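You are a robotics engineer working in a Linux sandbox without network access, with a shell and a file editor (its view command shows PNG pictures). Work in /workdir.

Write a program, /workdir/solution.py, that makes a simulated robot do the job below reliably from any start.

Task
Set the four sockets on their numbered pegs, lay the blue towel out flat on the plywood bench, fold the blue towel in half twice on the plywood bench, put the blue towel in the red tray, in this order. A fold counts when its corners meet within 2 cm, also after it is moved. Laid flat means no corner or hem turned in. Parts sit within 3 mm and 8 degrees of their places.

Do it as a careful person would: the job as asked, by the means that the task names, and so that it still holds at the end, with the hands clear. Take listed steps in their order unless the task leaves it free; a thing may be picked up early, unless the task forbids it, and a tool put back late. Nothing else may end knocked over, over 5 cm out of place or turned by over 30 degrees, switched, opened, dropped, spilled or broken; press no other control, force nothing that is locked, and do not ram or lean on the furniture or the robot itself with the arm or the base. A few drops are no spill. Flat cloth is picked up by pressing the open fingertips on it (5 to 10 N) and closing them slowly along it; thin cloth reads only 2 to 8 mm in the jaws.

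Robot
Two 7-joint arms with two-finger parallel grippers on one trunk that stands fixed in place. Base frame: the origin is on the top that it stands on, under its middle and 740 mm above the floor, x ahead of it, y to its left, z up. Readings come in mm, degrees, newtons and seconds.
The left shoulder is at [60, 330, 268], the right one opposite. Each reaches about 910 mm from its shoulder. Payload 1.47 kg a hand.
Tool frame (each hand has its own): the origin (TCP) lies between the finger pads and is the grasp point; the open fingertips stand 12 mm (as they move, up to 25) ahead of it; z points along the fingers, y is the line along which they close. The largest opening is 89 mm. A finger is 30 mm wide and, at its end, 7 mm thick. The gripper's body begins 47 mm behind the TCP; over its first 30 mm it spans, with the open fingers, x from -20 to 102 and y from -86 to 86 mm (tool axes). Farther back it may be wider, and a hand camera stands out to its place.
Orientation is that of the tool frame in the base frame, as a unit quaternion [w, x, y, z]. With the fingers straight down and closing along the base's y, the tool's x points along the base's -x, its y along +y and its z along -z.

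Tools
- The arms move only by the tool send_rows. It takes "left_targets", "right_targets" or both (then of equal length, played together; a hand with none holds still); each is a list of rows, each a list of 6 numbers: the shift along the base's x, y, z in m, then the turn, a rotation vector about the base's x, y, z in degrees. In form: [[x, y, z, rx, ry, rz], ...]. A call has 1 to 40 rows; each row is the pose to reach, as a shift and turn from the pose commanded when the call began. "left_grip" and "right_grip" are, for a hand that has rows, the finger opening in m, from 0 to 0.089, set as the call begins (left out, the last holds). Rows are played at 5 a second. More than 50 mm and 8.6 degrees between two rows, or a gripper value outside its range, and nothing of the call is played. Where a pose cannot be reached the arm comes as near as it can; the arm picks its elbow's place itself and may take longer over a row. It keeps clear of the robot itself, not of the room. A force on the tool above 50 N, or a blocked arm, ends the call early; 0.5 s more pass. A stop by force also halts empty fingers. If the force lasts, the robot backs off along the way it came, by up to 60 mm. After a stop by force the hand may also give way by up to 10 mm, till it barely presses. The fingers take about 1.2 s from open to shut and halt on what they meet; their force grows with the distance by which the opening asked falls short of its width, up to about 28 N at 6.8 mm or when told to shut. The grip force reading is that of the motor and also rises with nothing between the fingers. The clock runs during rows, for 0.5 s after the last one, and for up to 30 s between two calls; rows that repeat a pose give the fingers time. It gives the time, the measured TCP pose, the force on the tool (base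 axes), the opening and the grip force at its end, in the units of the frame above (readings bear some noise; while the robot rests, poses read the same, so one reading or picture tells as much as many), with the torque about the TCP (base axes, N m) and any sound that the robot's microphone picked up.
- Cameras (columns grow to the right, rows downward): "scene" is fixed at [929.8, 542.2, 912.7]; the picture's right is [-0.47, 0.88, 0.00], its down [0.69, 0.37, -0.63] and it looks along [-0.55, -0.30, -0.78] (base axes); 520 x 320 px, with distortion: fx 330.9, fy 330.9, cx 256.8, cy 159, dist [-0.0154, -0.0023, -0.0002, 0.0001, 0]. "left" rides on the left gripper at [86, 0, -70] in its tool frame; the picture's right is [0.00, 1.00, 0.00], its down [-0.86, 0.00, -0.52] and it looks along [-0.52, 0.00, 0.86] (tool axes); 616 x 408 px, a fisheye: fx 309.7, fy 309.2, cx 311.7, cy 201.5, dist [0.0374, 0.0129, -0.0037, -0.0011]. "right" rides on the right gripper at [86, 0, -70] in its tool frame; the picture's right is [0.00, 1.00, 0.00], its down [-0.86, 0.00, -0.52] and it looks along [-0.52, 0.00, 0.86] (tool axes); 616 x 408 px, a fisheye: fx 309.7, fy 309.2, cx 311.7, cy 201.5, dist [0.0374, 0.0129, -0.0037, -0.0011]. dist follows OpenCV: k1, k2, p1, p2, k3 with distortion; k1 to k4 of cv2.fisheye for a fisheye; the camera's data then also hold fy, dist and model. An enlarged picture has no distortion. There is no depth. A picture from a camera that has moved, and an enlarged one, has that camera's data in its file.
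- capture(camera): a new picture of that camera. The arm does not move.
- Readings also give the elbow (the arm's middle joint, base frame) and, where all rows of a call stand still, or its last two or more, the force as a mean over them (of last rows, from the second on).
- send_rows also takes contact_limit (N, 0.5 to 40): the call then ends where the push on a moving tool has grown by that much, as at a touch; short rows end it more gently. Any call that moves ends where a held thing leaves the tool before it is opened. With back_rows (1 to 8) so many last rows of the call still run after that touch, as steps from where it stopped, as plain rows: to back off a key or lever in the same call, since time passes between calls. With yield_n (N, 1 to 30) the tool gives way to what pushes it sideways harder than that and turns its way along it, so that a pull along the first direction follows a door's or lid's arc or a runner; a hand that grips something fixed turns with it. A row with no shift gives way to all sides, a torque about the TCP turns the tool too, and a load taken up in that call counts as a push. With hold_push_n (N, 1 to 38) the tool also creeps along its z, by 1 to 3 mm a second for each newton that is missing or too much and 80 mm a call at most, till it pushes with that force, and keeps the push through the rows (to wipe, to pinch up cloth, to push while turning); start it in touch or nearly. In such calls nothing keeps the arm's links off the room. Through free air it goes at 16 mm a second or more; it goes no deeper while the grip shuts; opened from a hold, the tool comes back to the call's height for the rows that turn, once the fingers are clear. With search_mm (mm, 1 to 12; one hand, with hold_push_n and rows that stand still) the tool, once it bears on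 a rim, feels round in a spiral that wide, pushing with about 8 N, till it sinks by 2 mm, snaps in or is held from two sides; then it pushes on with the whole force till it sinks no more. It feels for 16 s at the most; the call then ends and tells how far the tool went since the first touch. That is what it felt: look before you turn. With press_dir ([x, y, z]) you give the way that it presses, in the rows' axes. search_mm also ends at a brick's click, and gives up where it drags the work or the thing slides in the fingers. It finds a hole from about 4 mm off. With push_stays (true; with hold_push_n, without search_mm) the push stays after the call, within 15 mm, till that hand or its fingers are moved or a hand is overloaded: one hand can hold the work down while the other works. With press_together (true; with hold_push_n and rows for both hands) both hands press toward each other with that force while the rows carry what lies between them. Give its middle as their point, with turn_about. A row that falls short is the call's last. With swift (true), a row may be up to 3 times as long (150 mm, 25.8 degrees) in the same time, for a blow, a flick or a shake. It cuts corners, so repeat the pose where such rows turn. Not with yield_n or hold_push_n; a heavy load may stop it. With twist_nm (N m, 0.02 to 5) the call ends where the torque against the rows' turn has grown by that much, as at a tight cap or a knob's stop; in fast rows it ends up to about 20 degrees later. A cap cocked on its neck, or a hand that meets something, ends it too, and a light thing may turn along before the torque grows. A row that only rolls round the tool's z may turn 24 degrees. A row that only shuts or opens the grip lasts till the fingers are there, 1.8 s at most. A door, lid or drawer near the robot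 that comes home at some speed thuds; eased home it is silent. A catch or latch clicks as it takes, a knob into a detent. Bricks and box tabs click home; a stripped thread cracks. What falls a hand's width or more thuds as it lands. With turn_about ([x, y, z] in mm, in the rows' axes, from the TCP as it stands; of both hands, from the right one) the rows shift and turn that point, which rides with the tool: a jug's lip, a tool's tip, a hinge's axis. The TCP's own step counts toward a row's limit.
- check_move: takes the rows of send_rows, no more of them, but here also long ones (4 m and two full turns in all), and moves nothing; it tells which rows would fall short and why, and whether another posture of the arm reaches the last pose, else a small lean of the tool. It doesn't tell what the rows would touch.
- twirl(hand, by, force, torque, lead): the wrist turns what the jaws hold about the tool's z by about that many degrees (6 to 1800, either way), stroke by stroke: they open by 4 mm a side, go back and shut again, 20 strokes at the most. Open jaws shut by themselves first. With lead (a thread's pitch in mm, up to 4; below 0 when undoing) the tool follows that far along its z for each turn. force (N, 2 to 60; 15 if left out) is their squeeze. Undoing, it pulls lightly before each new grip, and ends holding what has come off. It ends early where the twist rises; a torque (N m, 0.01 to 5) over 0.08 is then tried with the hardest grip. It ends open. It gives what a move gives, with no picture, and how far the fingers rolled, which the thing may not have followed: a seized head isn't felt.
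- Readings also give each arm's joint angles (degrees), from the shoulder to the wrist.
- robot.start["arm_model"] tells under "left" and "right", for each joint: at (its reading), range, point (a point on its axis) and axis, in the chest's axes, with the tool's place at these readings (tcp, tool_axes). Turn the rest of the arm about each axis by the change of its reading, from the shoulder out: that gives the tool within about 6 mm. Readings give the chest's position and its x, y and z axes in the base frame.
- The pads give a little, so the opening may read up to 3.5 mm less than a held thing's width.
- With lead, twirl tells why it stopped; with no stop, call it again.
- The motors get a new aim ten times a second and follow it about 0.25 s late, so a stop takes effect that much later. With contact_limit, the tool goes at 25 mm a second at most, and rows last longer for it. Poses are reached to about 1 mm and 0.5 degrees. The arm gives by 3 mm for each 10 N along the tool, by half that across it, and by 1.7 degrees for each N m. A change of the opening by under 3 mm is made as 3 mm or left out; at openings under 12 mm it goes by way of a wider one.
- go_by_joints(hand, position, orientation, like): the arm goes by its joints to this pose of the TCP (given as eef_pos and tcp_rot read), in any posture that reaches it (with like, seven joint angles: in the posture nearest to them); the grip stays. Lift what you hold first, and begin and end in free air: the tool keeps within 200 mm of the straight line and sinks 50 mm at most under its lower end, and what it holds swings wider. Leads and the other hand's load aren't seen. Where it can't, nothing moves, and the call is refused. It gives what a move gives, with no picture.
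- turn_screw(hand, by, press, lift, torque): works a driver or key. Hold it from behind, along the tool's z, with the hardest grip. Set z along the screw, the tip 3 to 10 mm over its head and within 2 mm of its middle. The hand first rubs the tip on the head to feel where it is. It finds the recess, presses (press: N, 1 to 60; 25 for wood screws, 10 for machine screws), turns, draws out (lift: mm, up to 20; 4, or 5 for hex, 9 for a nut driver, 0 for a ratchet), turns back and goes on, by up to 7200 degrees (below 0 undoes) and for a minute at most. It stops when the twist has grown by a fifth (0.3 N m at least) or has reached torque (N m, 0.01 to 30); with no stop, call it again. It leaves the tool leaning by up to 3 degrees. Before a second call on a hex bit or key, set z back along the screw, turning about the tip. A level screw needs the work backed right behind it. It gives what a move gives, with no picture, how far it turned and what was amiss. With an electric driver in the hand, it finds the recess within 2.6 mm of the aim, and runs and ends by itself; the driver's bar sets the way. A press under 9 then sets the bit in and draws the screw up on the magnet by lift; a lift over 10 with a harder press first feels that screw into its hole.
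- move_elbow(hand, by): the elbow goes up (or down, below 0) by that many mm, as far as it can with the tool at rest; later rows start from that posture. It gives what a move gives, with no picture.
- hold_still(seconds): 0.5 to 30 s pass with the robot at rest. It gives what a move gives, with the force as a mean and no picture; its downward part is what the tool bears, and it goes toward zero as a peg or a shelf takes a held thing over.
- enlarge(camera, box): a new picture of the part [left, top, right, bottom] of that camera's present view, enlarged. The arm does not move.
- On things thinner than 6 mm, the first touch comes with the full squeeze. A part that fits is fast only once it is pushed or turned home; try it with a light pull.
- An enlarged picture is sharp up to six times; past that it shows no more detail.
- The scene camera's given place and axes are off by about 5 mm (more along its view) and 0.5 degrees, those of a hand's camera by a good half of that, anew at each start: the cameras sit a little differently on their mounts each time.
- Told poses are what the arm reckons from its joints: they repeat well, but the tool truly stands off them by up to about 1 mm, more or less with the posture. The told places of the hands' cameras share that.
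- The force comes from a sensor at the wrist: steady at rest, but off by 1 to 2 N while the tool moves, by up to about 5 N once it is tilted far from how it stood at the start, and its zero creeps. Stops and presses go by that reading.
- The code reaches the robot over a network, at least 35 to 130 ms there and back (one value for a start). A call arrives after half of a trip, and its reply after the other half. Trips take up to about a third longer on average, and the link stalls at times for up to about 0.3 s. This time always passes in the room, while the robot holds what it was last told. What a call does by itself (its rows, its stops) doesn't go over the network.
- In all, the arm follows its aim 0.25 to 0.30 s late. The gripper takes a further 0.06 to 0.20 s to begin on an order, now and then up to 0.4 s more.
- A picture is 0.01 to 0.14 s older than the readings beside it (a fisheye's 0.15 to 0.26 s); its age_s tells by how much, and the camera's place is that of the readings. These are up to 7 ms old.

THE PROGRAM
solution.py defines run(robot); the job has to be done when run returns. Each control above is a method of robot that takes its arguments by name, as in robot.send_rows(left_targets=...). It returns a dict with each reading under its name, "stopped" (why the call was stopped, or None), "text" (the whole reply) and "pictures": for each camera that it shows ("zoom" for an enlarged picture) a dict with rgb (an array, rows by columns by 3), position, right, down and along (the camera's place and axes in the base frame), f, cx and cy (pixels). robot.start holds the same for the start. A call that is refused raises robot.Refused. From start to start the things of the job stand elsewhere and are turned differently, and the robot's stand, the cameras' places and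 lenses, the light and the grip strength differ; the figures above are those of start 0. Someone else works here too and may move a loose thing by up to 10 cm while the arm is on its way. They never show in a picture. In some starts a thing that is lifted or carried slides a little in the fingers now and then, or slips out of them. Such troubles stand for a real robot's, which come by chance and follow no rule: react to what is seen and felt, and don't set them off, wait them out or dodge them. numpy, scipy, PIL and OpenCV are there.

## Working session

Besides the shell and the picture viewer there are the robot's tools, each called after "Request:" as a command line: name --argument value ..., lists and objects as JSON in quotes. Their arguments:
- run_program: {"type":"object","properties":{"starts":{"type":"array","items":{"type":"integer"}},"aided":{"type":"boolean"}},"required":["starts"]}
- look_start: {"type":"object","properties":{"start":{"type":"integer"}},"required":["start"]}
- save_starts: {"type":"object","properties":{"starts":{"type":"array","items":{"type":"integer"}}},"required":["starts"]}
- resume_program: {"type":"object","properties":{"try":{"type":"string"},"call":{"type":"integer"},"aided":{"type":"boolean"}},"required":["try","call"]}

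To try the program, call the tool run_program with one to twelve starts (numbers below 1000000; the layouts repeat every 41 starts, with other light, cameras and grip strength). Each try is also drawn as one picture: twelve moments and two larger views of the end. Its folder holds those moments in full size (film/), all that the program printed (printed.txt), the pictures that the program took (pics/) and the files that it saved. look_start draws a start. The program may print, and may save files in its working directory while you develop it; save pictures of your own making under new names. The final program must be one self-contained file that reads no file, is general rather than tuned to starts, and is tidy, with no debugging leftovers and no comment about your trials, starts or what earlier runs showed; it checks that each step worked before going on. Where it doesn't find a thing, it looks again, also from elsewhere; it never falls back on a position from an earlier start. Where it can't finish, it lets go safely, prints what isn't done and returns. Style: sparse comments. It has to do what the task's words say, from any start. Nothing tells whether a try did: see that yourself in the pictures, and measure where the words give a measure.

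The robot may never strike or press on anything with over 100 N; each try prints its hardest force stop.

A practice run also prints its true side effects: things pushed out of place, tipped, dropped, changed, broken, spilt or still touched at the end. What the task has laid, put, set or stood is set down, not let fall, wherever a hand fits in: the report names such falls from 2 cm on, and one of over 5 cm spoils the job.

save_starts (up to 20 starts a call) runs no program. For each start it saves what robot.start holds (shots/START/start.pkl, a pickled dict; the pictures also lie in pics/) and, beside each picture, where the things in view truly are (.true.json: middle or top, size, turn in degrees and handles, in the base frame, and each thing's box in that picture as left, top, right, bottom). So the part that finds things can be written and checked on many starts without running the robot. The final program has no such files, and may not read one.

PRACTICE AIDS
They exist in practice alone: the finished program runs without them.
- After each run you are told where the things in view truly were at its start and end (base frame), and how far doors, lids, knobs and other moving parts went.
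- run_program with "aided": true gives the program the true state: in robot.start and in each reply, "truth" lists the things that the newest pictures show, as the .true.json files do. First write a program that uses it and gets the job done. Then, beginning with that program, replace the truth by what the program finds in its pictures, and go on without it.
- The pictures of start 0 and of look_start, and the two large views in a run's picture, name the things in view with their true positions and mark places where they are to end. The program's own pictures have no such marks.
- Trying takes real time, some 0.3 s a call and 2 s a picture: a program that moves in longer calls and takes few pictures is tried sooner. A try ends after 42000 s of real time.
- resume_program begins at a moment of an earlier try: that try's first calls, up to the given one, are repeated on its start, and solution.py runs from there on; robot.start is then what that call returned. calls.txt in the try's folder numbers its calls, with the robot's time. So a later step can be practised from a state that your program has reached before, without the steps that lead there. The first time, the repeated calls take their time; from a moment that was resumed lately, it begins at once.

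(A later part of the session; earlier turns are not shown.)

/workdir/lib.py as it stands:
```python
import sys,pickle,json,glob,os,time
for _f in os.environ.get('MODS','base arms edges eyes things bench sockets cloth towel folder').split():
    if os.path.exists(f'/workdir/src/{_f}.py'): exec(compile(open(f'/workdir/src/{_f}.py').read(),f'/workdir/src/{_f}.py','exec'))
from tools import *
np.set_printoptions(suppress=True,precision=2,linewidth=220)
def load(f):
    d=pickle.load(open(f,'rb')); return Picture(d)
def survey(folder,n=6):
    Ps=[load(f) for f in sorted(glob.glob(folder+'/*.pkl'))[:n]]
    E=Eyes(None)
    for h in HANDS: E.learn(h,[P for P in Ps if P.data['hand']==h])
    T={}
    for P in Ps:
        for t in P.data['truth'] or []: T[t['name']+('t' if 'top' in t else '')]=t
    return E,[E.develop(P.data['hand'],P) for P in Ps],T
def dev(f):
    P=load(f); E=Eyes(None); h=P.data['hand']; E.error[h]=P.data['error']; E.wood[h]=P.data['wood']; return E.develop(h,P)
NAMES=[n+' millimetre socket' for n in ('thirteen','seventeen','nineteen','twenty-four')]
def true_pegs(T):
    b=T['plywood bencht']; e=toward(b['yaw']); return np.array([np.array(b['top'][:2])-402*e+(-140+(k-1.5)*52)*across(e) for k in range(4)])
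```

```bash
cd /workdir && cat src/towel.py
```

```text
HOVER, LOW, HIGH = 150.0, 280.0, 860.0
HELD, LAYER = 1.25, 1.1
# Turning a half over: angle, share of the way, height. Kept low, so that the fold only rolls on and no slack is left.
TURN = ((35, 0.05, 35), (70, 0.15, 60), (105, 0.32, 75), (135, 0.52, 72), (160, 0.75, 50), (180, 1, 12))
PINCH, PLUCK, STROKE, PUSH = 36.0, 50.0, 55.0, 80.0
INSET, JUT, DIAGONAL = 14.0, 28.0, heading((SHORT, LONG))


def on_tips(xy, z, yaw, lean=(0.0, 0.0)):
    """The pose that has the shut fingertips at this place."""
    p = pose(xy, z, yaw, lean)
    p[:3] += swing(p[4:]).apply(24 * UP)
    return p


def on_lower_tip(xy, z, opening, yaw, lean):
    p = pose(xy, z, yaw, lean)
    rot = tool_rot(p)
    p[:3] += rot.apply([0, np.sign(rot.apply([0, 1, 0])[2]) * opening / 2, -fingertip(opening)])
    return p


def tips_of(p):
    return p[:3] - swing(p[4:]).apply(24 * UP)


def shifted(p, by):
    return p + np.r_[by, 0, 0, 0, 0]


def turned(v, angle):
    return toward(angle) @ [v, across(v)]


def beside(point, yaw, lean, back):
    """Camera down, the fingers toward this point from where yaw heads."""
    return pose(point[:2] + back * toward(yaw), point[2], yaw, -lean * toward(yaw))


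class Spot:
    """A place to take hold, the heading along which the jaws close there, and that in which the cloth runs off.

    From a closer view, update tells where the place has got to."""

    def __init__(self, xy, closing, inward=0.0, update=None, opening=PINCH, corner=False, stroke=0):
        self.xy, self.closing, self.inward = xy, closing, inward
        self.update, self.opening, self.corner, self.stroke = update, opening, corner, stroke
        self.caught = corner and update is None

    @classmethod
    def on_corner(cls, sheet, tip, inset=38, opening=PINCH, stroke=0):
        xy = tip.xy + inset * tip.inward
        return cls(xy, heading(tip.inward), heading(tip.inward), lambda seen: xy + sheet.slide(seen, xy), opening, True, stroke)

    @classmethod
    def mid_hem(cls, sheet, ends, opposite):
        inward = unit((opposite - ends).sum(0))
        xy = sheet.nearest(ends.mean(0)) + INSET * inward
        return cls(xy, heading(inward) + 90, heading(inward), lambda seen: xy + sheet.slide(seen, xy, *ends))

    @classmethod
    def anywhere(cls, xy, closing):
        def update(seen):
            if seen.depth(xy) < 8:
                raise Trouble("the towel does not lie as expected")
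            return xy

        return cls(xy, closing, closing, update, PLUCK)


class Bite:
    """A hold by the faces on what juts out over the bench's edge; the lower fingertip gets as near to its aim as it can."""

    def __init__(self, aim, edge, inward, opening, yaw, lean):
        self.opening, self.attitude = opening, (yaw, lean)
        low = 13 - opening * toward(np.linalg.norm(lean))[1]
        p = on_lower_tip(aim, low, opening, yaw, lean)
        points = p[:3] + tool_rot(p).apply(hand_points(opening))
        self.short = ((points[points[:, 2] < 6, :2] - edge) @ inward).max() + 4
        self.tip = aim - max(0, self.short + 3) * inward
        # The finger comes in close to the bench and rises outward, along the arc of the drooping cloth.
        arc = aim - self.short * inward - self.tip
        self.way = [on_lower_tip(self.tip - back * unit(lean) + share * arc, z, opening, yaw, lean) for back, share, z in (
            (60, 1, 70), (60, 1, low), (0, 1, low), (0, 1, 0.75 * low), (0, 0.3, 0.45 * low), (0, 0, 0.15 * low), (0, 0, 4))]

    def closed_to(self, opening):
        return on_lower_tip(self.tip, 5, opening, *self.attitude)


class Packet:
    """The twice folded towel: its middle, and the ways along its hem and its side from where the four corners meet."""

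    def __init__(self, middle, hem, side):
        self.middle, self.axes = middle, np.array([hem, side])
        self.corner = middle - [SHORT / 4, LONG / 4] @ self.axes
        self.sense = np.sign(across(hem) @ side)

    def way(self, slant):
        return toward(slant) @ self.axes

    def moved(self, middle, turn):
        return Packet(middle, *(turned(v, turn) for v in self.axes))

    def cover(self):
        return self.middle + Grid((0, 0), (SHORT / 4, LONG / 4), SHORT / 8).points()[..., :2] @ self.axes


class Landing:
    """Where the middle of a held line ends, its heading and its way of travel.

    The descent tells how far back and how high it goes till then; beyond is the room that the hands need after it."""

    def __init__(self, end, angle, n, descent, beyond=0):
        self.end, self.angle, self.n, self.descent, self.beyond = end, angle, n, descent, beyond

    def stations(self, span):
        return [(self.end - back * self.n, self.angle, span, z) for back, z in self.descent]


class Overhang(Landing):
    """The doubled towel, drawn in over the bench's edge so that no corner hooks under, till one pair of corners juts out.

    There a hand can take both layers by their faces. The other, the keeper, still holds that end of the fold."""

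    def __init__(self, edge, inward, skew, keeper):
        n, hang = toward(heading(inward) - skew), LONG / 2 - 12
        self.edge, self.inward, self.skew, self.sense = edge, inward, skew, np.sign(skew)
        self.keeper, self.out = keeper, -self.sense * across(n)
        self.near = edge - (41 + abs(skew) / 6) * inward
        self.far = self.near - SHORT * self.out
        start, angle = hang + 115, 90 + wrap(heading(self.out) + (-90 if keeper == "left" else 90))
        super().__init__((self.near + self.far) / 2 + (hang - 3) * n, angle, n,
                         [(start, hang + 22), (start, hang - 65), (160, 95), (65, 70), (0, 8)])
        self.holds = [self.end + s * (SHORT / 2 - INSET) * self.out for s in (1, -1)]

    def stations(self, span):
        """It sets out less askew, so that all corners hang beyond the edge."""
        stations, turn = super().stations(span), 1.2 * (self.skew - 20 * self.sense)
        shift = span / 2 * (self.out - toward(heading(self.out) + turn))
        return [(middle + shift, angle + turn, span, z) for middle, angle, _, z in stations[:2]] + stations[2:]

    def keeping(self, yaw, tilt):
        """The keeper's way when this half is turned over."""
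        a, b = self.holds[0], self.holds[1]
        return [on_tips(a + share * (b - a), z, yaw - self.sense * angle, -tilt * toward(angle)[1] * self.n) for angle, share, z in TURN]

    def taking(self, arms):
        """For each way of the other hand: cost, bite and way over."""
        for lean, slant, camera in itertools.product((58, 45), (10, -10, 30), (0, 180)):
            yaw = arms.easy_yaw(other(self.keeper), self.near, heading(self.n) + camera)
            attitudes = [(yaw + self.sense * (angle - 90) * (1 - slant / 90),
                          lean * turned(self.n, self.sense * slant * toward(angle)[1])) for angle, *_ in ((0,), *TURN)]
            bite = Bite(self.near + 19 * self.n - 15 * self.out, self.edge, self.inward, 88, *attitudes[0])
            if bite.short < 4:
                way = [(self.holds[1] - self.holds[0]) @ self.n, (self.far + self.near - 2 * bite.tip) @ self.out + 8]
                over = [on_tips(bite.tip + share * np.dot(way, [self.n, self.out]), max(z, 19), *attitude)
                        for (_, share, z), attitude in zip(TURN, attitudes[1:])]
                yield (58 - lean) / 8 + abs(slant - 10) / 15 + max(0, bite.short + 10) / 2, bite, over


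class ClothHands:
    """Pinching, hanging and laying, with the choice of where."""

    def __init__(self, worker):
        self.worker, self.arms, self.eyes, self.bench = worker, worker.arms, worker.eyes, worker.bench
        self.holding = {}
        self.spoilt = []

    def map_room(self, tray):
        def inside(mask):
            return (ndimage.distance_transform_edt(mask) - ndimage.distance_transform_edt(~mask)) * bench.grid.step

        bench = self.bench
        xy = bench.grid.points()[..., :2]
        bench.relief = np.maximum(WALL_TOP * ndimage.binary_dilation(bench.wall), RIM_TOP * (abs(tray.gap(xy) + 2) < 9))
        free = ~bench.wall & (tray.gap(xy) > 0) & (bench.rail.gap(xy) > 0) & (np.linalg.norm(xy, axis=2) > 55)
        for hand in HANDS:
            free &= np.linalg.norm(xy - self.arms.shoulder[hand][:2], axis=2) > 68
        self.room, self.clear, self.void = inside(free & bench.top), inside(free), inside(free & ~bench.top)
        cells = xy[::4, ::4][self.room[::4, ::4] > 10]
        self.cells = cells[self.awkward("left", cells) + self.awkward("right", cells) < 40]
        self.centre = self.cells[np.argmin(self.cramped(self.cells, 250) / 20 + self.awkward_pair(
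            self.cells + [0, 230], self.cells - [0, 230]))]
        self.spot = self.cells[np.argmin(self.cramped(self.cells, 220) + (((self.cells - [300, 0]) / 14) ** 2).sum(1))]

    def cramped(self, xy, margin):
        return (np.maximum(0, margin - self.bench.lookup(self.room, xy)) / 10) ** 2

    def hemmed_in(self, xy, margin):
        """As cramped, but beyond the bench's edge there is room."""
        return (np.maximum(0, margin - self.bench.lookup(self.clear, xy)) / 10) ** 2

    def awkward(self, hand, xy):
        """A quick guess at the strain of working at these places."""
        own, apart = (np.linalg.norm(xy - self.arms.shoulder[h][:2], axis=-1) for h in (hand, other(hand)))
        return ((np.maximum(0, 300 - own) / 45) ** 2 + (np.maximum(0, own - 540) / 55) ** 2
                + (np.maximum(0, 300 - apart) / 30) ** 2 + (np.maximum(0, 130 - xy[..., 0]) / 30) ** 2)

    def awkward_pair(self, a, b):
        sine = (a - b)[..., 1] / np.linalg.norm(a - b, axis=-1)
        return np.minimum(self.awkward("left", a) + self.awkward("right", b) + 2 * (1 - sine) ** 4,
                          self.awkward("left", b) + self.awkward("right", a) + 2 * (1 + sine) ** 4)

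    def aloft(self, hand, xy, z, yaw, tilt=(0.0, 0.0)):
        """The fingertips at this place, leaning no more than the arm's length demands."""
        out = self.arms.outward(hand, xy)
        sense = 1 if self.arms.stretch(hand, on_tips(xy, z, yaw)) > 400 else -1
        for lean in range(0, 64, 3):
            p = on_tips(xy, max(z, 7 + lean / 4), yaw, sense * lean * out + tilt)
            if min(190, 125 + z) < self.arms.stretch(hand, p) < 610:
                break
        return p

    def toil(self, hand, p, opening=PINCH):
        """The strain of a pose; without bound where the hand would touch something other than the bench."""
        points = p[:3] + tool_rot(p).apply(hand_points(opening))
        height = self.bench.height(points[:, :2], margin=6, cloth=0)
        return math.inf if ((height > 0) & (points[:, 2] < height + 5)).any() else self.arms.strain(hand, p)

    def worst(self, hand, poses):
        return max(self.toil(hand, p) for p in poses)

    def pinches(self, hand, spot):
        """Cost and pose of each way for this hand to take hold there, or to stroke outward from there."""
        options = []
        for turn, pitch in itertools.product((0, -180, 180), (0, -12, -24, 12, 24)):
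            yaw = self.arms.easy_yaw(hand, spot.xy, spot.closing + 90, 180) + turn
            p = on_tips(spot.xy + np.sign(pitch) * 8 * toward(yaw), abs(pitch) / 4, yaw, pitch * toward(yaw))
            cost = max(self.toil(hand, shifted(p, -out * toward(spot.inward)), spot.opening) for out in {0, spot.stroke})
            cost += abs(pitch) / (4 if spot.opening > PLUCK else 15) + 5 * sum(dist(p, old) < 14 for old in self.spoilt)
            options.append((cost, p))
        return cheapest(options)

    def singles(self, hands, spot, cost=0.0):
        return [(cost + more, {hand: (p, spot)}) for hand in hands for more, p in self.pinches(hand, spot)]

    def pairings(self, left, right):
        crossing = 2 * (1 - unit(left.xy - right.xy)[1]) ** 4
        for (cost, p), (more, q) in itertools.product(self.pinches("left", left), self.pinches("right", right)):
            gap = min(hand_gap(p, q), hand_gap(on_tips(left.xy, 0, p[3]), on_tips(right.xy, 0, q[3])))
            if gap > 16 and crossing < 8.5:
                yield cost + more + crossing + (max(0, 45 - gap) / 16) ** 2, {"left": (p, left), "right": (q, right)}

    def pairs(self, a, b):
        return [*self.pairings(a, b), *self.pairings(b, a)]

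    def hover(self, p):
        return raised(p, HOVER - p[2])

    def approach(self, grips):
        """Brings the hands, one after the other, over their pinches if the way down is open."""
        arms = self.arms
        for order in itertools.permutations(grips):
            ways = {hand: [arms.aim[hand]] for hand in grips}
            for hand in order:
                for p in arms.way(hand, self.hover(grips[hand][0]), TRAVEL):
                    for h in grips:
                        ways[h].append(p if h == hand else ways[h][-1])
            if arms.possible({h: ways[h] + [grips[h][0]] for h in grips}):
                for hand in order:
                    p, spot = grips[hand]
                    arms.move(hand, *arms.way(hand, self.hover(p), TRAVEL), grip=spot.opening)
                return True
        return False

    def reach(self, options):
        """Approaches the cheapest option that works; each is a cost and, hand by hand, a pose and its spot."""
        for (_, grips), afresh in itertools.product(cheapest(options, 12), (False, True)):
            for hand in HANDS:
                if hand not in self.holding and (afresh or hand not in grips or self.arms.astray(hand)):
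                    self.worker.park(hand)
            if self.approach(grips):
                return grips
        raise Trouble("the towel is out of reach")

    def glance(self, hand):
        return Sheet(self.bench, [self.eyes.look(hand)], self.arms.aim[hand], half=300, step=1.0)

    def corrected(self, grips):
        return {hand: shifted(p, spot.update(self.glance(hand)) - spot.xy) for hand, (p, spot) in grips.items()}

    def take(self, options):
        """Both hands look before either touches, and they close together, so that neither pulls the other's place away."""
        grips = self.reach(options)
        self.spoilt += [p for p, _ in grips.values()]
        poses = self.corrected(grips)
        self.arms.follow({hand: [self.hover(p), raised(p, 30)] for hand, p in poses.items()})
        for hand, (_, spot) in grips.items():
            self.holding[hand] = spot
            if spot.opening == PLUCK and self.pluck(hand, poses[hand]):
                del poses[hand]
        self.pinch(poses)
        if min(map(self.arms.width, grips)) < HELD:
            raise Trouble("the pinch is empty")
        del self.spoilt[-len(grips):]
        return grips

    def touch(self, hand, p):
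        halt = self.arms.attempt({hand: [raised(p, -5)]}, contact_limit=4)
        if not halt or "reach" in halt:
            raise Trouble("the fingers met nothing")

    def pluck(self, hand, p):
        """Takes a fold that stands up. Tells whether there was one."""
        self.arms.move(hand, raised(p, 22))
< truncated lines 306-394 >
...       return (arms.force("right") - arms.force("left"))[:2] @ toward(angle) / 2

        slack = tension()
        for _ in range(4):
            if not arms.attempt(taut, contact_limit=2.2) or tension() > slack + 1.3:
                break
        self.check_hold()
        return self.line()[2]

    def check_hold(self):
        if min(self.arms.width(hand) for hand in self.holding) < 1:
            raise Trouble("the towel slipped")

    def descent(self, hang, drag, last, dipping):
        """How far short of its end and how high the held edge goes while a hanging sheet is laid."""
        start = hang + drag + 45
        if dipping:
            return [(start, hang + 22), (start, hang - 70), (170, 115), (65, 70), (0, last)]
        taut = [(hang * u ** 2 + drag * (0.6 * u ** 3 + 0.4 * u), hang * u) for u in (0.85, 0.65, 0.45, 0.25)]
        return [(start, hang + 22), *taut, (0, last)]

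    def lay_places(self, shape, full_drag, sides, onward, last=7, beyond=0):
        """Where to lay a hanging sheet, best drawn in over the bench's edge; shape is its outline along and behind the held line."""
        cover = np.linspace(np.linspace(shape[0], shape[1], 5), np.linspace(shape[3], shape[2], 5), 6).reshape(-1, 2)
        hang, span = cover[:, 1].max(), self.line()[2]
        for angle, side, drag in itertools.product(range(0, 181, 10), sides, (full_drag, 5)):
            e = toward(angle)
            n = side * across(e)

            def place(s, t):
                return self.cells + s * e - t * n

            cost = np.max([self.cramped(place(s, t), 40) + 3 * self.hemmed_in(place(s, t), 25)
                           + self.hemmed_in(place(s, t + drag), 10) / 3 for s, t in cover], 0)
            cost[cost > 70] = math.inf
            for hand in HANDS:
                end, start = (place(self.worker.side(hand) * span / 2, back) for back in (0, hang + drag + 45))
                close = np.maximum(0, 200 - np.linalg.norm(end - self.arms.shoulder[hand][:2], axis=1))
                cost += self.awkward(hand, end) + (close / 7) ** 2 + 0.15 * self.awkward(hand, start)
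            dipping = np.min([self.bench.lookup(self.void, place(s, hang + drag + 45)) for s, _ in shape], 0) > 35
            cost += 2 * (1 - e[1]) ** 4 + onward(place) + (full_drag - drag) / 20 - 5 * dipping
            for _ in range(2):
                best = int(np.argmin(cost))
                yield cost[best], Landing(self.cells[best], angle, n, self.descent(hang, drag, last, dipping[best]), beyond)
                cost = cost + 99 * (np.linalg.norm(self.cells - self.cells[best], axis=1) < 35)

    def lay(self, places):
        """Draws what hangs between the hands down on the bench, at the cheapest of these landings that works."""
        arms, turns = self.arms, self.turns()
        middle, angle, span = self.line()
        options = []
        for cost, place in cheapest(places, 50):
            down = place.stations(span - 3)
            over = [(middle + s * (down[0][0] - middle), angle + s * (down[0][1] - angle), *down[0][2:]) for s in (0.25, 0.5, 0.75, 1)]
            over, down = self.abreast(over, turns), self.abreast(down, turns)
            cost += sum(self.worst(hand, way + [shifted(way[-1], place.beyond * place.n)]) for hand, way in down.items())
            options.append((cost + abs(place.angle - angle) / 60, place, over, down))
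        for _, place, over, down in cheapest(options):
            if arms.possible({hand: [*over[hand], shifted(way[0], -20 * place.n), *way] for hand, way in down.items()}):
                arms.follow(over, speed=140)
                arms.wait(0.5)
                self.check_hold()
                arms.follow(down, speed=110)
                return place
        raise Trouble("there is no room for the towel")

    def release(self, hands, aside=(0, 0)):
        hands = list(hands)
        for hand in hands:
            del self.holding[hand]
        self.arms.grip(hands, 30)
        self.arms.attempt({hand: [raised(shifted(self.arms.aim[hand], aside), z) for z in (3, 100)] for hand in hands})

    def unpinch(self, n):
        """Lands the two held corners tip outward, draws them taut and opens the pinches while pressing."""
        arms, line = self.arms, toward(self.line()[1])

        def moved(*steps):
            return {hand: [raised(shifted(arms.aim[hand], out * self.worker.side(hand) * line + on * n), up)
                           for out, on, up in steps] for hand in HANDS}

        arms.follow(moved((-10, -3, -13), (-17, -5, -21), (-3, 13, -21)), speed=60)
        for hand in HANDS:
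            arms.attempt({hand: [raised(arms.aim[hand], -12)]}, contact_limit=4)
        self.holding = {}
        arms.send(moved(*[(0, 0, -2.4)] * 4), {hand: 40 for hand in HANDS})
        arms.attempt(moved((14, 14, 0)), speed=60)
        arms.attempt(moved((0, 0, 100)))

    def bite(self, hand, bite, layers):
        """The lower finger stays in place while the jaws shut."""
        arms = self.arms
        arms.move(hand, *bite.way[:2], grip=bite.opening)
        if not arms.attempt({hand: bite.way[2:]}, contact_limit=6):
            for opening in np.arange(0, bite.opening, 22)[::-1]:
                arms.send({hand: [bite.closed_to(opening)]}, {hand: opening})
        if not LAYER * (layers - 0.6) < arms.width(hand) < 20:
            arms.grip(hand, 40)
            arms.attempt({hand: [shifted(arms.aim[hand], -60 * unit(bite.attitude[1])), bite.way[0]]})
            raise Trouble("the corners were missed")
        self.holding[hand] = Spot(bite.tip, 0)

    def slip_out(self, hand):
        """Lets go of a bite and draws the fingers off it."""
        arms, p = self.arms, self.arms.aim[hand]
        del self.holding[hand]
        p = on_lower_tip(tips_of(p), max(20, tips_of(p)[2]), 12, p[3], p[4:])
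        arms.send({hand: [p]}, {hand: 12})
        arms.move(hand, raised(shifted(p, -50 * unit(p[4:])), 12), speed=60)
        arms.withdraw(hand, HOVER)

    def turn_over(self, place):
        """Takes the jutting corners from below and above, and with both hands turns their half over onto the other."""
        arms, keeper, hand = self.arms, place.keeper, other(place.keeper)
        options = cheapest((cost + self.worst(hand, bite.way + over), bite, over) for cost, bite, over in place.taking(arms))
        for (_, bite, over), tilt in itertools.product(options, (35, 15, 0)):
            keeping = place.keeping(arms.aim[keeper][3], tilt)
            if arms.possible({hand: bite.way + over, keeper: [arms.aim[keeper]] * len(bite.way) + keeping}):
                break
        else:
            raise Trouble("the corners are out of reach")
        self.bite(hand, bite, 2)
        arms.follow({hand: over, keeper: keeping}, speed=100)
        self.check_hold()
        self.release([keeper])  # First, since the side between the hands is taut and springs toward the one that holds.
        self.slip_out(hand)

    def carryings(self, hand, packet, bite, tray):
        """Cost, goal, way up and way down for each way to hang the packet by its corners and draw it down into the tray."""
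        arms, (yaw, lean), hold = self.arms, bite.attitude, packet.axes @ (bite.tip - packet.corner)
        slant, hang = heading(packet.axes @ lean), dist(hold, (SHORT / 2, LONG / 2))

        def stance(packet, back, z, yaw, lean):
            """The higher the hand, the more nearly plumb is the packet's diagonal."""
            share, askew = np.clip((z - 30) / (hang - 30), 0, 1), DIAGONAL - slant
            xy = packet.corner + hold @ packet.axes + back * packet.way(DIAGONAL)
            return self.aloft(hand, xy, z, yaw + share * packet.sense * askew,
                              (1 - share) * lean * packet.way(slant) + share * askew * packet.way(DIAGONAL - 90))

        up = [stance(packet, share * hang, z, yaw, np.linalg.norm(lean)) for share, z in ((0.05, 85), (0.3, 185), (0.8, hang + 60))]
        # Drawn in over the rim, the lowest corner cannot turn under.
        descent = (hang + 80, hang + 60), (hang + 80, hang), (hang + 55, hang - 65), (hang - 50, hang - 95), (70, 80), (0, 28)
        for side, sense, lean in itertools.product((toward(tray.yaw), -toward(tray.yaw)), (1, -1), (50, 38)):
            axes = sense * across(side), side
            goal = Packet(tray.middle + 16 * toward(slant) @ axes, *axes)
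            last = arms.easy_yaw(hand, tray.middle, heading(packet.axes @ toward(yaw) @ axes))
            down = [stance(goal, back, z, last, lean) for back, z in descent]
            cost = self.worst(hand, [down[0], down[-1]]) / 2 + min(30, self.worst(hand, down)) / 5 + abs(last - yaw) / 60
            # It hangs hollow toward its underside, and lands true only with that side up.
            yield cost + dist(down[-1][4:], 50 * goal.way(slant)) / 3 + 100 * (goal.sense == packet.sense), goal, up, down

    def way_round(self, hand, goal):
        """The hand's lean turns with it."""
        p = self.arms.aim[hand]
        a, b, turn = tips_of(p), tips_of(goal), goal[3] - p[3]
        return [on_tips(a + s * (b - a), b[2], p[3] + s * turn, turned((1 - s) * p[4:] + s * turned(goal[4:], -turn), s * turn))
                for s in np.linspace(0, 1, 7)[1:]]

    def dangle(self, hand, z=HIGH, turn=0):
        """Lets the towel hang from level fingers, high over the open bench."""
        way = turn - 80 * self.worker.side(hand)
        return on_tips(self.spot, z, way, 95 * toward(way))

    def find_tail(self, hand, tip):
        """Goes round the hanging towel's lower end, camera down. Gives nothing if that is out of view."""
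        arms, views = self.arms, []
        yaws = self.worker.side(hand) * np.array([97, 67, 37]) - np.clip(tip[1], -40, 40) / 5
        for yaw in yaws[::1 if abs(arms.aim[hand][3]) > 55 else -1]:
            arms.attempt({hand: [beside(tip - 28 * UP, yaw, 60, 160)]}, grips={hand: OPEN})
            sights = low_points(self.eyes.look(hand), tip[:2])
            if sights:
                views.append(sights)
                tail = Tail(views, tip)
                tip = np.clip(tail.tip, at(self.spot - 130, LOW), at(self.spot + 130, LOW + 170))
            elif not views:
                break
        return tail if len(views) > 1 and dist(tail.tip, tip) < 1 else None

    def close_on(self, hand, tail, opening):
        """Comes up from below, the pads as nearly along the corner's plane as may be. Tells whether it holds."""
        arms, options = self.arms, []
        for yaw in self.worker.side(hand) * np.arange(20, 101, 5):
            way = [beside(tail.hold - 45 * UP, yaw, 85, 130), beside(tail.hold - 45 * UP, yaw, 108, 60), beside(tail.hold, yaw, 108, 5)]
            askew = abs(wrap(yaw - tail.plane, 180))
            if askew < 33 and dist(beside(tail.hold, yaw, 0, 377)[:2], arms.shoulder[hand][:2]) > 250:
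                options.append((askew ** 2 + (abs(yaw) - 55) ** 2 / 5, way))
        for _, way in cheapest(options):
            if arms.possible({hand: way}):
                arms.move(hand, *way[:2], grip=opening)
                arms.move(hand, way[2], speed=90)
                arms.grip(hand, 0)
                if arms.width(hand) > HELD:
                    self.holding[hand] = Spot(tail.hold, 0, corner=True)
                    return True
                arms.move(hand, way[0], grip=OPEN)
                break
        return False

    def catch(self, hand, opening):
        """Hangs the towel up and takes its lowest corner flat between the other hand's pads, which leaves no crease."""
        arms, free = self.arms, other(hand)
        heights = iter((HIGH, 760, 660, HIGH) if self.holding[hand].corner else (670, 590, 760, 510, HIGH))
        z, turns, tip = next(heights), [0], at(self.spot, LOW + 50)
        if arms.astray(free) or dist(arms.aim[free][:2], self.spot) < 150 or arms.aim[free][2] < 280:
            self.worker.park(free)
        if arms.aim[hand][2] < 200:
            arms.move(hand, arms.here(hand, z=200))
        for _ in range(9):
            if len(turns) > 1 or dist(arms.aim[hand], self.dangle(hand, z, turns[0])) > 1:
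                arms.move(hand, *(self.dangle(hand, z, turn) for turn in turns), speed=200)
                arms.wait(1)
            self.check_hold()
            tail, turn = self.find_tail(free, tip), turns[-1]
            if not tail:
                z, turns, tip = next(heights, None), [turn], at(self.spot, LOW + 50)
                arms.attempt({free: [beside(tip, 60 * self.worker.side(free), 60, 220)]})
                if z is None:
                    break
            elif tail.doubt < 3.5 and self.close_on(free, tail, opening):
                return
            else:
                askew = 55 * self.worker.side(free) - tail.plane
                more = min((t - turn for t in range(-45, 46, 5) if abs(t - turn) > 18), key=lambda t: abs(wrap(askew - t, 180)))
                turns = np.linspace(turn, turn + more, 5)
                tip = at(self.spot, 0) + Rotation.from_euler("z", more, degrees=True).apply(tail.tip - at(self.spot, 0))
        self.let_go()
        raise Trouble("no corner was caught")

    def level(self, upper):
        """Brings both holds side by side, fingers down, by turning the line between them. Tells how long that was."""
        arms, lower, side = self.arms, other(upper), self.worker.side(upper)
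        length = dist(arms.aim[upper][:3], arms.aim[lower][:3])
        radius = max(85, 0.4 * length)
        half = radius * toward(90 * side)
        arms.follow({upper: [pose(self.spot + 0.8 * half, 340 + radius, 0, 45 * toward(-50 * side)), pose(self.spot + half, 340, 90 * side)],
                     lower: [beside(at(self.spot - 0.7 * half, 340), -75 * side, 55, 0), pose(self.spot - half, 340, -90 * side)]}, speed=200)
        self.check_hold()
        return length

    def keep_one(self):
        """After a mishap: lets go with all but one hand that is worth going on with, and names it."""
        arms = self.arms
        aloft = [hand for hand, spot in self.holding.items() if arms.width(hand) > 1 and (arms.pos(hand)[2] > 90 or spot.caught)]
        for hand in [hand for hand in self.holding if hand not in aloft[:1]]:
            self.release([hand])
        return aloft[0] if aloft else None

    def let_go(self):
        """Puts down whatever is still held, in the open."""
        arms, hand = self.arms, self.keep_one()
        if hand and arms.pos(hand)[2] > 90:
            self.worker.park(other(hand))
            way = unit(self.centre - arms.shoulder[other(hand)][:2])
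            down = [self.aloft(hand, self.centre + t * way, z, arms.azimuth(hand, self.centre)) for t, z in ((-60, 520), (70, 35))]
            if arms.attempt({hand: down}, speed=200):
                arms.unwind(hand, down[0], PLAIN)
                arms.attempt({hand: down}, speed=200)
        if hand:
            self.release([hand])
        for hand in HANDS:
            arms.withdraw(hand, HOVER)
```

```bash
cd /workdir && sed -n 300,400p src/towel.py; cat src/cloth.py
```

```text
        if not halt or "reach" in halt:
            raise Trouble("the fingers met nothing")

    def pluck(self, hand, p):
        """Takes a fold that stands up. Tells whether there was one."""
        self.arms.move(hand, raised(p, 22))
        self.arms.grip(hand, 0)
        return self.arms.width(hand) > HELD

    def pinch(self, poses):
        """Where layers may lie on each other, a light press takes only the top one."""
        arms, layered = self.arms, any(self.holding[hand].opening == PLUCK for hand in poses)
        for opening, press in zip((PINCH, PINCH + 8), (3, 7) if layered else (7, 10)):
            if not poses:
                break
            for hand, p in poses.items():
                arms.move(hand, raised(p, 16), grip=opening)
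                self.touch(hand, p)
            for width, rows in ((opening, 3), (6, 2)):
                arms.grip(list(poses), width, rows=rows, hold_push_n=press, press_dir=[0, 0, -1])
            # Under the full press the jaws may leave out their last step with its squeeze.
            arms.send({hand: [raised(arms.aim[hand], 1.8)] for hand in poses}, {hand: 0 for hand in poses})
            poses = {hand: p for hand, p in poses.items() if arms.width(hand) < HELD}

    def stroke(self, options, pull):
        """At one corner or two, the inner finger pins the cloth while the outer one wipes over the tip. Then both pull outward."""
        def outward(by, deeper):
            return {hand: [shifted(arms.aim[hand], -by * toward(spot.inward)) - np.r_[swing(p[4:]).apply(deeper * UP), 0, 0, 0]]
                    for hand, (p, spot) in grips.items()}

        arms, grips = self.arms, self.reach(options)
        opening, = {spot.opening for _, spot in grips.values()}
        poses = {hand: raised(p, fingertip(opening) - 24) for hand, p in self.corrected(grips).items()}
        arms.follow({hand: [raised(p, 18)] for hand, p in poses.items()})
        for hand, p in poses.items():
            self.touch(hand, p)
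        arms.send(outward(0, 1.8))
        for wider in (8, 8, 7, 7):
            opening += wider
            arms.send(outward(wider / 2, fingertip(opening - wider) - fingertip(opening)), dict.fromkeys(grips, opening))
        arms.attempt(outward(pull, 0), speed=25)
        arms.attempt(outward(0, -70))

    def slide(self, spot, goal, turn):
        """Presses the open fingertips on the packet, whose layers then move as one."""
        def way(p):
            return [pose(turned(p[:2] - spot.xy, s * turn) + spot.xy + s * (goal - spot.xy), p[2], p[3] + s * turn,
                         turned(p[4:], s * turn)) for s in (0.25, 0.5, 0.75, 1)]

        arms = self.arms
        (hand, (p, _)), = self.reach((cost + self.worst(hand, way(p)), {hand: (p, spot)})
                                     for hand in HANDS for cost, p in self.pinches(hand, spot)).items()
        by = spot.update(self.glance(hand)) - spot.xy
        p, spot.xy = raised(shifted(p, by), fingertip(PUSH) - 24), spot.xy + by
        arms.move(hand, raised(p, 22))
        self.touch(hand, p)
        arms.attempt({hand: way(arms.aim[hand])}, speed=70, hold_push_n=4, press_dir=[0, 0, -1])
        arms.withdraw(hand, 80)

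    def line(self):
        """Middle, heading and length of the line from the right fingertips to the left."""
        a, b = (tips_of(self.arms.aim[hand])[:2] for hand in HANDS)
        return (a + b) / 2, 90 + wrap(heading(a - b) - 90), dist(a, b)

    def abreast(self, stations, turns):
        """Way points of both hands; a station is a line's middle, heading, length and height."""
        return {hand: [self.aloft(hand, middle + self.worker.side(hand) * span / 2 * toward(angle), z, angle + turns[hand])
                       for middle, angle, span, z in stations] for hand in HANDS}

    def turns(self):
        return {hand: self.arms.aim[hand][3] - self.line()[1] for hand in HANDS}

    def hoist(self, z, longest):
        """Lifts what both hands hold and pulls it taut."""
        arms, turns = self.arms, self.turns()
        middle, angle, span = self.line()
        for share in (0, 0.3, 0.6, 1):
            stations = [(middle + share * u ** 2 * (self.centre - middle), angle, span - 4, u * z) for u in (1 / 3, 2 / 3, 1)]
            taut = self.abreast([(stations[-1][0], angle, longest, z)], turns)
            ways = self.abreast(stations, turns)
            if arms.possible({hand: ways[hand] + taut[hand] for hand in HANDS}):
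                break
        else:
            raise Trouble("the towel cannot be lifted there")
        arms.follow(ways, speed=130)
        for hand in HANDS:
            arms.lift_elbow(hand)
        self.tauten(longest)

    def tauten(self, longest):
        arms, (middle, angle, _) = self.arms, self.line()
        taut = self.abreast([(middle, angle, longest, tips_of(arms.aim["left"])[2])], self.turns())

        def tension():
            return (arms.force("right") - arms.force("left"))[:2] @ toward(angle) / 2

        slack = tension()
        for _ in range(4):
            if not arms.attempt(taut, contact_limit=2.2) or tension() > slack + 1.3:
                break
        self.check_hold()
LONG, SHORT = 450.0, 292.0
TRAY = np.array([310.0, 240.0])


class Tip:
    """A corner of an outline, from the stretch of outline round it."""

    def __init__(self, line, index):
        self.xy = line[index]
        self.ways = [line.take(index + sense * np.arange(240), 0, mode="wrap") for sense in (1, -1)]
        arms = [way[4:31] for way in self.ways]
        self.sides = [unit(arm[-8:].mean(0) - arm[:8].mean(0)) for arm in arms]
        self.inward = unit(self.sides[0] + self.sides[1])
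        self.angle = (heading(self.sides[1]) - heading(self.sides[0])) % 360
        self.flaw = abs(self.angle - 90) / 4 + max(
            np.abs((arm - self.xy) @ across(side)).max() for arm, side in zip(arms, self.sides))


class Hem:
    """One side of a square corner, as far as it is seen to run straight."""

    def __init__(self, tip, side):
        self.tip, self.way = tip, tip.ways[side]
        k = 25
        while k < 228 and unit(self.way[k + 10] - self.way[k]) @ unit(self.way[k] - tip.xy) > 0.87:
            k += 1
        self.along, self.free = unit(self.way[k] - tip.xy), dist(self.way[k + 3], tip.xy)
        self.inside = across(self.along) * (1 - 2 * side)

    def place(self, along, inside):
        return self.tip.xy + along * self.along + inside * self.inside

    def shadow(self, picture):
        """How plainly a dark line runs on where the hem leaves the outline, as it does over a lower layer."""
        along, inside = np.meshgrid(self.free + np.arange(6, 90, 1.5), np.arange(-13, 14), indexing="ij")
        points = np.dstack([self.place(along[..., None], inside[..., None]), np.full(along.shape, 3)])
        light = ndimage.gaussian_filter(np.log(picture.sample(points, picture.light.sum(2)) + 1), (3, 1.3))
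        cloth = ndimage.minimum_filter(picture.sample(points, clothy(picture).astype(np.uint8)), 5)
        dip = np.clip((light[:, :-14] + light[:, 14:]) / 2 - light[:, 7:-7], -0.06, 0.06)
        return (dip * cloth[:, :-14] * cloth[:, 14:]).mean(0).max()


class Sheet:
    """The towel's outline as seen from above, counter-clockwise in steps of 2 mm."""

    def __init__(self, bench, pictures, near, z=2.0, half=480, step=2.0):
        grid = Grid(near, half, step)
        points = grid.points(z)
        blue, best = np.zeros(grid.shape, np.float32), np.zeros(grid.shape)
        for picture in pictures:
            cloth = clothy(picture)
            clear = (cloth | woody(picture) | dyed(picture, 0)).astype(np.uint8)
            clear = cv2.morphologyEx(clear, cv2.MORPH_CLOSE, np.ones((7, 7)))
            clear[:235 if picture.model == "fisheye" else None] = 1
            weight = (picture.sample(points, clear.astype(np.float32)) > 0.99) / np.linalg.norm(points - picture.pos, axis=2)
            blue = np.where(weight > best, picture.sample(points, cloth.astype(np.float32)), blue)
            best = np.maximum(best, weight)
        mask = (blue > 0.5) & ~bench.lookup(bench.wall, points)
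        mask = cv2.morphologyEx(mask.astype(np.uint8), cv2.MORPH_CLOSE, np.ones((3, 3)))
        contours = cv2.findContours(mask, cv2.RETR_EXTERNAL, cv2.CHAIN_APPROX_NONE)[0]
        contours = [c for c in contours if cv2.contourArea(c) * step ** 2 > 1200 and bench.lookup(bench.top, grid.xy(c)).any()]
        if not contours:
            raise Trouble("the towel is not in sight")
        contour = max(contours, key=cv2.contourArea)[::-1, 0]
        self.picture, self.grid, self.unseen = pictures[-1], grid, ndimage.binary_dilation(best == 0, np.ones((5, 5)), border_value=1)
        self.hidden = grid.xy(contour[self.unseen[contour[:, 1], contour[:, 0]]])
        line = ndimage.gaussian_filter1d(grid.xy(contour), 1.0, axis=0, mode="wrap")
        line = np.r_[line, line[:1]]
        run = np.r_[0, np.cumsum(np.linalg.norm(np.diff(line, axis=0), axis=1))]
        self.line = np.column_stack([np.interp(np.arange(0, run[-1], 2), run, v) for v in line.T])
        self.polygon = self.line.astype(np.float32)
        self.area = cv2.contourArea(self.polygon)
        box = cv2.boxPoints(cv2.minAreaRect(self.polygon)).astype(float)
        self.box = box if dist(box[0], box[1]) > dist(box[1], box[2]) else np.roll(box, 1, 0)
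        self.middle, self.axis = box.mean(0), unit(self.box[1] - self.box[0])

        a, b = (np.roll(self.line, k, 0) - self.line for k in (-14, 14))
        angles = (np.arctan2(b[:, 1], b[:, 0]) - np.arctan2(a[:, 1], a[:, 0])) % (2 * math.pi)
        sharp = (angles == ndimage.minimum_filter1d(angles, 21, mode="wrap")) & (angles < 2.45)
        self.tips = [Tip(self.line, i) for i in np.flatnonzero(sharp)]

    def depth(self, xy):
        """How far inside the outline a point lies."""
        return cv2.pointPolygonTest(self.polygon, (float(xy[0]), float(xy[1])), True)

    def nearest(self, xy):
        return self.line[np.argmin(np.linalg.norm(self.line - xy, axis=1))]

    def slide(self, seen, *places):
        """By how much the outline round these places lies elsewhere in a later view."""
        near = (spatial.distance.cdist(self.line, places).min(1) < 70) & ~seen.grid.lookup(seen.unseen, self.line)
        if near.sum() < 10:
            raise Trouble("the towel does not lie as expected")
        points, tree = self.line[near], spatial.cKDTree(seen.line)
        shift = np.zeros(2)
        for _ in range(40):
            gaps, nearest = tree.query(points + shift)
            shift += np.average(seen.line[nearest] - points - shift, 0, 1 / (8 + gaps))
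        if np.median(gaps) > 4 or np.linalg.norm(shift) > 30:
            raise Trouble("the towel does not lie as expected")
        return shift

    def hems(self, flaw, free):
        """Those that run from sound, plainly seen corners."""
        tips = [tip for tip in self.tips if tip.flaw < flaw and all(dist(tip.xy, xy) > 10 for xy in self.hidden)]
        return [hem for hem in (Hem(tip, side) for tip in tips for side in (0, 1)) if hem.free > free]

    def covered(self, hem, picture):
        """Whether another hem crosses over this one."""
        return any(dist(h.place(h.free, 0), hem.place(hem.free, 0)) < 30 and h.shadow(picture) > max(0.012, hem.shadow(picture))
                   for h in self.hems(25, 25))

    def ends(self):
        """The tips that reach farthest into the corners of the outline's box; each two share a long side."""
        ways = [unit(unit(c - self.box[i - 1]) + unit(c - self.box[i - 3])) for i, c in enumerate(self.box)]
        return [Tip(self.line, np.argmax(self.line @ way)) for way in ways]

    def corners(self):
        return np.array([tip.xy for tip in self.ends()])

    def frame(self, length, width):
        """The corners of the rectangle of this size that fits best, minding stray corners little."""
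        seen, weights = self.corners() @ [1, 1j], np.ones(4)
        ideal = (np.array([-1, 1, 1, -1]) * length + 1j * np.array([-1, -1, 1, 1]) * width) / 2
        for _ in range(20):
            shape = ideal - np.average(ideal, weights=weights)
            turn = (weights * seen * shape.conj()).sum()
            fit = np.average(seen, weights=weights) + shape * turn / abs(turn)
            weights = 1 / (abs(fit - seen) + 4)
        return np.column_stack([fit.real, fit.imag])

    def misfit(self, length, width):
        """By how much the outline departs from a rectangle of this size."""
        frame = self.frame(length, width)
        local = (self.line - frame.mean(0)) @ np.array([unit(frame[1] - frame[0]), unit(frame[3] - frame[0])]).T
        rim = (abs(local) - [length / 2, width / 2]).max(1)
        return float(max(np.linalg.norm(frame - self.corners(), axis=1).max(), abs(rim).max()))

    def streak(self, xy):
        """How dark the darkest streak round this place is; ridges and stray hems show so."""
        points = np.array([p for p in Grid(xy, 100, 3).points(4).reshape(-1, 3) if dist(p[:2], xy) < 100 and self.depth(p) > 10])
        if len(points) < 10:
            return 1.0
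        light = np.log1p(self.picture.sample(points[None], cv2.GaussianBlur(self.picture.light.sum(2), (0, 0), 2)))[0]
        return np.percentile(points @ np.linalg.lstsq(points, light, rcond=None)[0] - light, 97)

    def faults(self):
        """For each corner of the open towel, how far it is from lying flat: up to 1 passes."""
        corners = self.corners()
        short = [LONG - 8, SHORT - 6] * 2 - np.linalg.norm(np.roll(corners, -1, 0) - corners, axis=1)
        rim = np.abs([cv2.pointPolygonTest(np.float32(corners), xy.tolist(), True) for xy in self.line])
        owners = spatial.distance.cdist(corners, self.line).argmin(0)
        flaws, dents, streaks = np.array([(tip.flaw, rim[owners == k].max(initial=0), self.streak(tip.xy))
                                          for k, tip in enumerate(self.ends())]).T
        return np.max([np.maximum(short, np.roll(short, 1)), dents, 1.2 * flaws], 0) / 13 + (flaws + dents) / 200 + streaks


class Sight:
    """The line of sight to a hanging corner, and the slopes of its two edges."""

    def __init__(self, picture, mask, tip):
        self.eye, self.ray = picture.pos, unit(tip - picture.pos)
        self.right = at(unit(across(self.ray)), 0)
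        self.up = np.cross(self.ray, self.right)
        angles = np.radians(np.arange(-80, 81, 2))
        ring = tip + 22 * (np.outer(np.sin(angles), self.right) + np.outer(np.cos(angles), self.up))
        covered = angles[picture.sample(ring[None], mask)[0] > 0]
        self.slopes = covered[[0, -1]] if len(covered) else np.zeros(2)

    def short(self, tip):
        """Seen edge on, a corner ends too soon."""
        return (self.eye - tip) @ self.up

    def misfit(self, tip):
        short = self.short(tip)
        return [(self.eye - tip) @ self.right / (2 + max(0, short) / 3), short / (9 if short > 0 else 1.5)]


def low_points(picture, near):
    """The lowest points of the towel that hangs near this place, seen from a little below."""
    blue = cv2.GaussianBlur(picture.tint @ np.float32([-1, 1]), (0, 0), 1)
    dark = -np.log((cv2.GaussianBlur(picture.light[..., 0], (0, 0), 0.7) + 3) / 100)
    likely = (blue + 0.4 * dark > 0.65) & (blue > 0.6)
    likely[240:, abs(np.arange(picture.w) - picture.c[0]) > 95] = False
    core = ndimage.binary_opening(likely & (blue > 0.8), np.ones((3, 3)))
    mask = ndimage.binary_dilation(core, iterations=60, mask=likely).astype(np.uint8)
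    upright = Grid((0, picture.pos[2] + 135), (180, 130), 1).points()
    points = at(near, 0) + upright[..., :1] * at(across(unit(picture.pos[:2] - near)), 0) + upright[..., 1:2] * UP
    labels = ndimage.label(picture.sample(points, mask))[0]
    body = labels == 1 + np.argmax(np.bincount(labels.ravel(), minlength=2)[1:])
    if body.sum() < 500 or body[0].any():
        return []
    bottom = np.where(body.any(0), body.argmax(0), 999)
    lows, count = ndimage.label((bottom == ndimage.minimum_filter1d(bottom, 31)) & (bottom < bottom.min() + 35))
    columns = [int(np.median(np.flatnonzero(lows == k + 1))) for k in range(count)]
    return [Sight(picture, mask, points[bottom[u], u]) for u in sorted(columns, key=lambda u: bottom[u])[:3]]


class Tail:
    """The square corner that best explains some sights: its tip, a point just inside it and the heading of its plane."""

    def __init__(self, views, near):
        def fit(sights):
            def misfit(tip):
                return np.r_[np.ravel([s.misfit(tip) for s in sights]), (tip[:2] - near[:2]) / 80]

            return optimize.least_squares(misfit, near, loss="soft_l1"), sights

        found, sights = min(map(fit, itertools.product(*views)), key=lambda f: f[0].cost + f[0].x[2] / 15)
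        self.tip, self.doubt = found.x, found.cost
        tilts = range(-40, 41, 8)
        guesses = np.array(list(itertools.product(range(0, 180, 5), tilts, tilts, (29, 37, 45))))
        turns, half = Rotation.from_euler("ZXY", guesses[:, :3], degrees=True), np.radians(guesses[:, 3])
        hems = np.array([turns.apply(np.c_[side * np.sin(half), 0 * half, np.cos(half)]) for side in (1, -1)])
        cost = (((guesses[:, 1:] - [0, 0, 45]) / [15, 15, 8]) ** 2).sum(1)
        for s in sights:
            slopes = np.sort(np.arctan2(hems @ s.right, hems @ s.up), axis=0).T
            errors = slopes - (s.slopes if s.short(self.tip) < 6 else slopes.mean(1, keepdims=True))
            cost += 3 * np.log1p((errors / 0.2) ** 2).sum(1)
        best = np.argmin(cost)
        self.plane, self.hold = guesses[best, 0], self.tip + 19 * unit(hems[:, best].sum(0))


class Tray:
    """The rectangle that best parts red from plywood."""

    def __init__(self, pictures, near):
        grid = Grid(near, 360, 3)
        red = sum(p.sample(grid.points(24), dyed(p, 0).astype(np.float32) - woody(p)) for p in pictures)
        offsets = Grid((0, 0), 225, 3).points()[..., :2]
        best = -math.inf
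        for yaw in range(0, 180, 2):
            self.middle, self.yaw = np.zeros(2), yaw
            gap = self.gap(offsets)
            score = cv2.filter2D(red, -1, -np.sign(gap) * np.where(abs(gap) < 20, 1, 0.2 * (gap < 0)))
            if score.max() > best:
                best, found = score.max(), (grid.xy(np.unravel_index(score.argmax(), score.shape)[::-1]), yaw)
        self.middle, self.yaw = found
        self.sure = best > 1500

    def gap(self, xy):
        """How far outside the rim these points lie."""
        e = toward(self.yaw)
        return (abs((xy - self.middle) @ np.array([e, across(e)]).T) - TRAY / 2).max(-1)
```

```bash
cd /workdir && cat exp/full.py exp/light.py; cat t.sh; cat rp.py; cat sum.py; ls
```

```text
TMAX = 700
def run(robot):
    W = Worker(robot)
    try:
        SocketSetter(W).set_all()
        log(f"[{W.arms.now['t']} #{_n[0]}] STEP sockets done")
        TowelFolder(W).do_all()
        log("STEP DONE")
    except (Trouble, SystemError) as e:
        log("TROUBLE end", e); print("TROUBLE", e)
    log("END", W.arms.now["t"])
def snap(*a, **k): pass
trace(TowelFolder, "well_folded", "find_edge", args=False)
_sa = SocketSetter.set_all
def _sa2(self):
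    _sa(self); log(f"[{self.arms.now['t']} #{_n[0]}] STEP sockets done")
SocketSetter.set_all = _sa2
_da = TowelFolder.do_all
def _da2(self):
    try: _da(self); log("STEP DONE")
    except Trouble as e: log("TROUBLE end", e); raise
TowelFolder.do_all = _da2
_run = run
def run(robot):
    _run(robot); log("END", _A[0].now["t"])
#!/bin/bash
cd /workdir; ./b.sh src/cloth.py src/towel.py src/folder.py src/dbg.py src/dbg2.py "$@"
cd /workdir/tmp && python3 -c "import sys; sys.path.insert(0, '/workdir'); import solution" && echo built
from lib import *
import re
def shots(run):
    d='runs/'+run.replace('_','_start'); out=[]
    T={int(l.split()[0]):float(l.split()[1]) for l in open(d+'/calls.txt') if l[0].isdigit()}
    for f in sorted(glob.glob(d+'/pics/*_left.json')+glob.glob(d+'/pics/*_right.json'),key=lambda f:int(os.path.basename(f).split('_')[0])):
        n,h=os.path.basename(f)[:-5].split('_'); n=int(n)
        if n==0: continue
        j=json.load(open(f)); j['rgb']=cv2.imread(f[:-4]+'png')[...,::-1]; P=Picture(j); P.n,P.hand=n,h
        R=CAMERA_AXES.T@P.axes; P.tcp=P.pos-CAMERA_AT@R; out.append(P)
    caps=[T[int(l.split()[0])] for l in open(d+'/calls.txt') if 'capture' in l]
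    E=Eyes(None)
    for h in HANDS: E.learn(h,[P for P in out[:6] if P.hand==h])
    for P,t in zip(out,caps): P.t=t
    return [E.develop(P.hand,P) for P in out]
def bench_of(Ps):
    B=Bench(); B.draw(Ps[:6]); return B
if __name__=='__main__':
  ims=[];lab=[]
  for run in sys.argv[2:]:
    run,_,sel=run.partition(':'); lo,hi=map(float,sel.split('-')) if sel else (0,1e9)
    Ps=shots(run); B=bench_of(Ps); line=[]
    sb=[(float(m[0]),m[1]) for m in re.findall(r'Setback at (\d+) s: (.*)',open('runs/'+run.replace('_','_start')+'/printed.txt').read())]
    for P in Ps[12:]:
        while sb and sb[0][0]<P.t: line.append('!%d!'%sb.pop(0)[0])
        z=P.tcp[2]; down=P.axes[2][2]<-0.6
        if down and min(abs(z-400),abs(z-270))<2:
            try: s=Sheet(B,[P],P.on_plane(P.c-[0,30],0)[:2])
            except Trouble: line.append('?'); continue
            a=s.area/1314; c=s.corners()
            w='%d:%.0f%%'%(P.t,a)+('/f%.1f/s%d'%(s.faults().max(),dist(c[0],c[2])-dist(c[1],c[3])) if a>80 else '/m%d'%s.misfit(225,146) if z<300 else '')
            line.append(w)
            if lo<=P.t<=hi:
                H=310 if z>300 else 160; G=Grid(s.middle,H,H/200); im=bgr(P.sample(G.points(2),P.rgb))
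                m=P.sample(G.points(2),clothy(P).astype(np.uint8))>0; g=im.astype(np.float32).sum(2); g/=np.median(g[m]); im//=2; im[m]=np.clip((g[m]-0.6)/0.7*255,0,255)[:,None]
                ims.append(np.ascontiguousarray(im[::-1])); lab.append(run[4:]+' '+w)
        else: line.append('P' if down and abs(z-260)<2 else 'g' if down and abs(z-150)<2 else 'e' if down else '.')
    print(run,' '.join(line).replace('. . .','C'))
  cols=int(sys.argv[1])
  if cols: mont(ims,'tmp/m.png',cols,min(400,1600//cols),lab)
import sys,re,glob
# sum.py run-prefix : one line per run of the steps and looks
for d in sorted(sum((glob.glob(f'runs/{a}*') for a in sys.argv[1:]),[])):
    out=[]; L=open(d+'/log.txt').read().split('\n')
    for i,l in enumerate(L):
        m=re.search(r'#(\d+)\] LOOK Sheet\(area ([\d.]+).*misfit \[(\d+), (\d+), (\d+)\]',l)
        if m:
            g=re.search(r'\]\] ([\d.]+) ([\d.]+) 01.*\[(.*)\]',L[i+1]); mis=min(map(int,m.groups()[2:]))
            gs=[int(x) for x in g.group(3).split(',')] if g else []
            out.append(f"#{m.group(1)}:{float(m.group(2)):.0f}%"+(f"/f{max(map(float,l.split('faults')[1].strip(' []').split()))}" if float(m.group(2))>85 and 'faults' in l else f"/m{mis}" if mis<30 else "")+(f"/g{[x for x in gs if x<70]}".replace(' ','') if mis<22 and any(x<70 for x in gs) else ""))
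        elif 'STEP' in l:
            s=l.split('STEP ')[1]
            if not out or out[-1]!=s: out.append(s if 'sockets' not in s else 'S@'+l[1:].split('.')[0])
        elif 'TROUBLE' in l:
            s='!'+l.split('TROUBLE')[1].split(':',1)[-1].strip().replace('the towel','T')[:48]+'!'
            if not out or out[-1]!=s: out.append(s)
        elif l.startswith('END'): out.append(l)
    print(d[5:], ' '.join(out).replace('catch take_peak','M').replace('gather ','G'))
__pycache__
b.sh
cn.py
ed.py
exp
last.sh
lg.sh
lib.py
log.txt
looks.py
mk.sh
old
pics
rp.py
runs
shots
show.sh
sim
sol_136.py
solution.py
src
src_bak123
src_bak132
src_bak133
src_bak134
src_bak135
src_bak136
start0
sum.py
t.sh
t_col.py
t_fing.py
t_fk.py
t_geo.py
t_lay.py
t_rail.py
t_sock.py
t_x.py
tmp
tools.py
v.sh
z.sh
```

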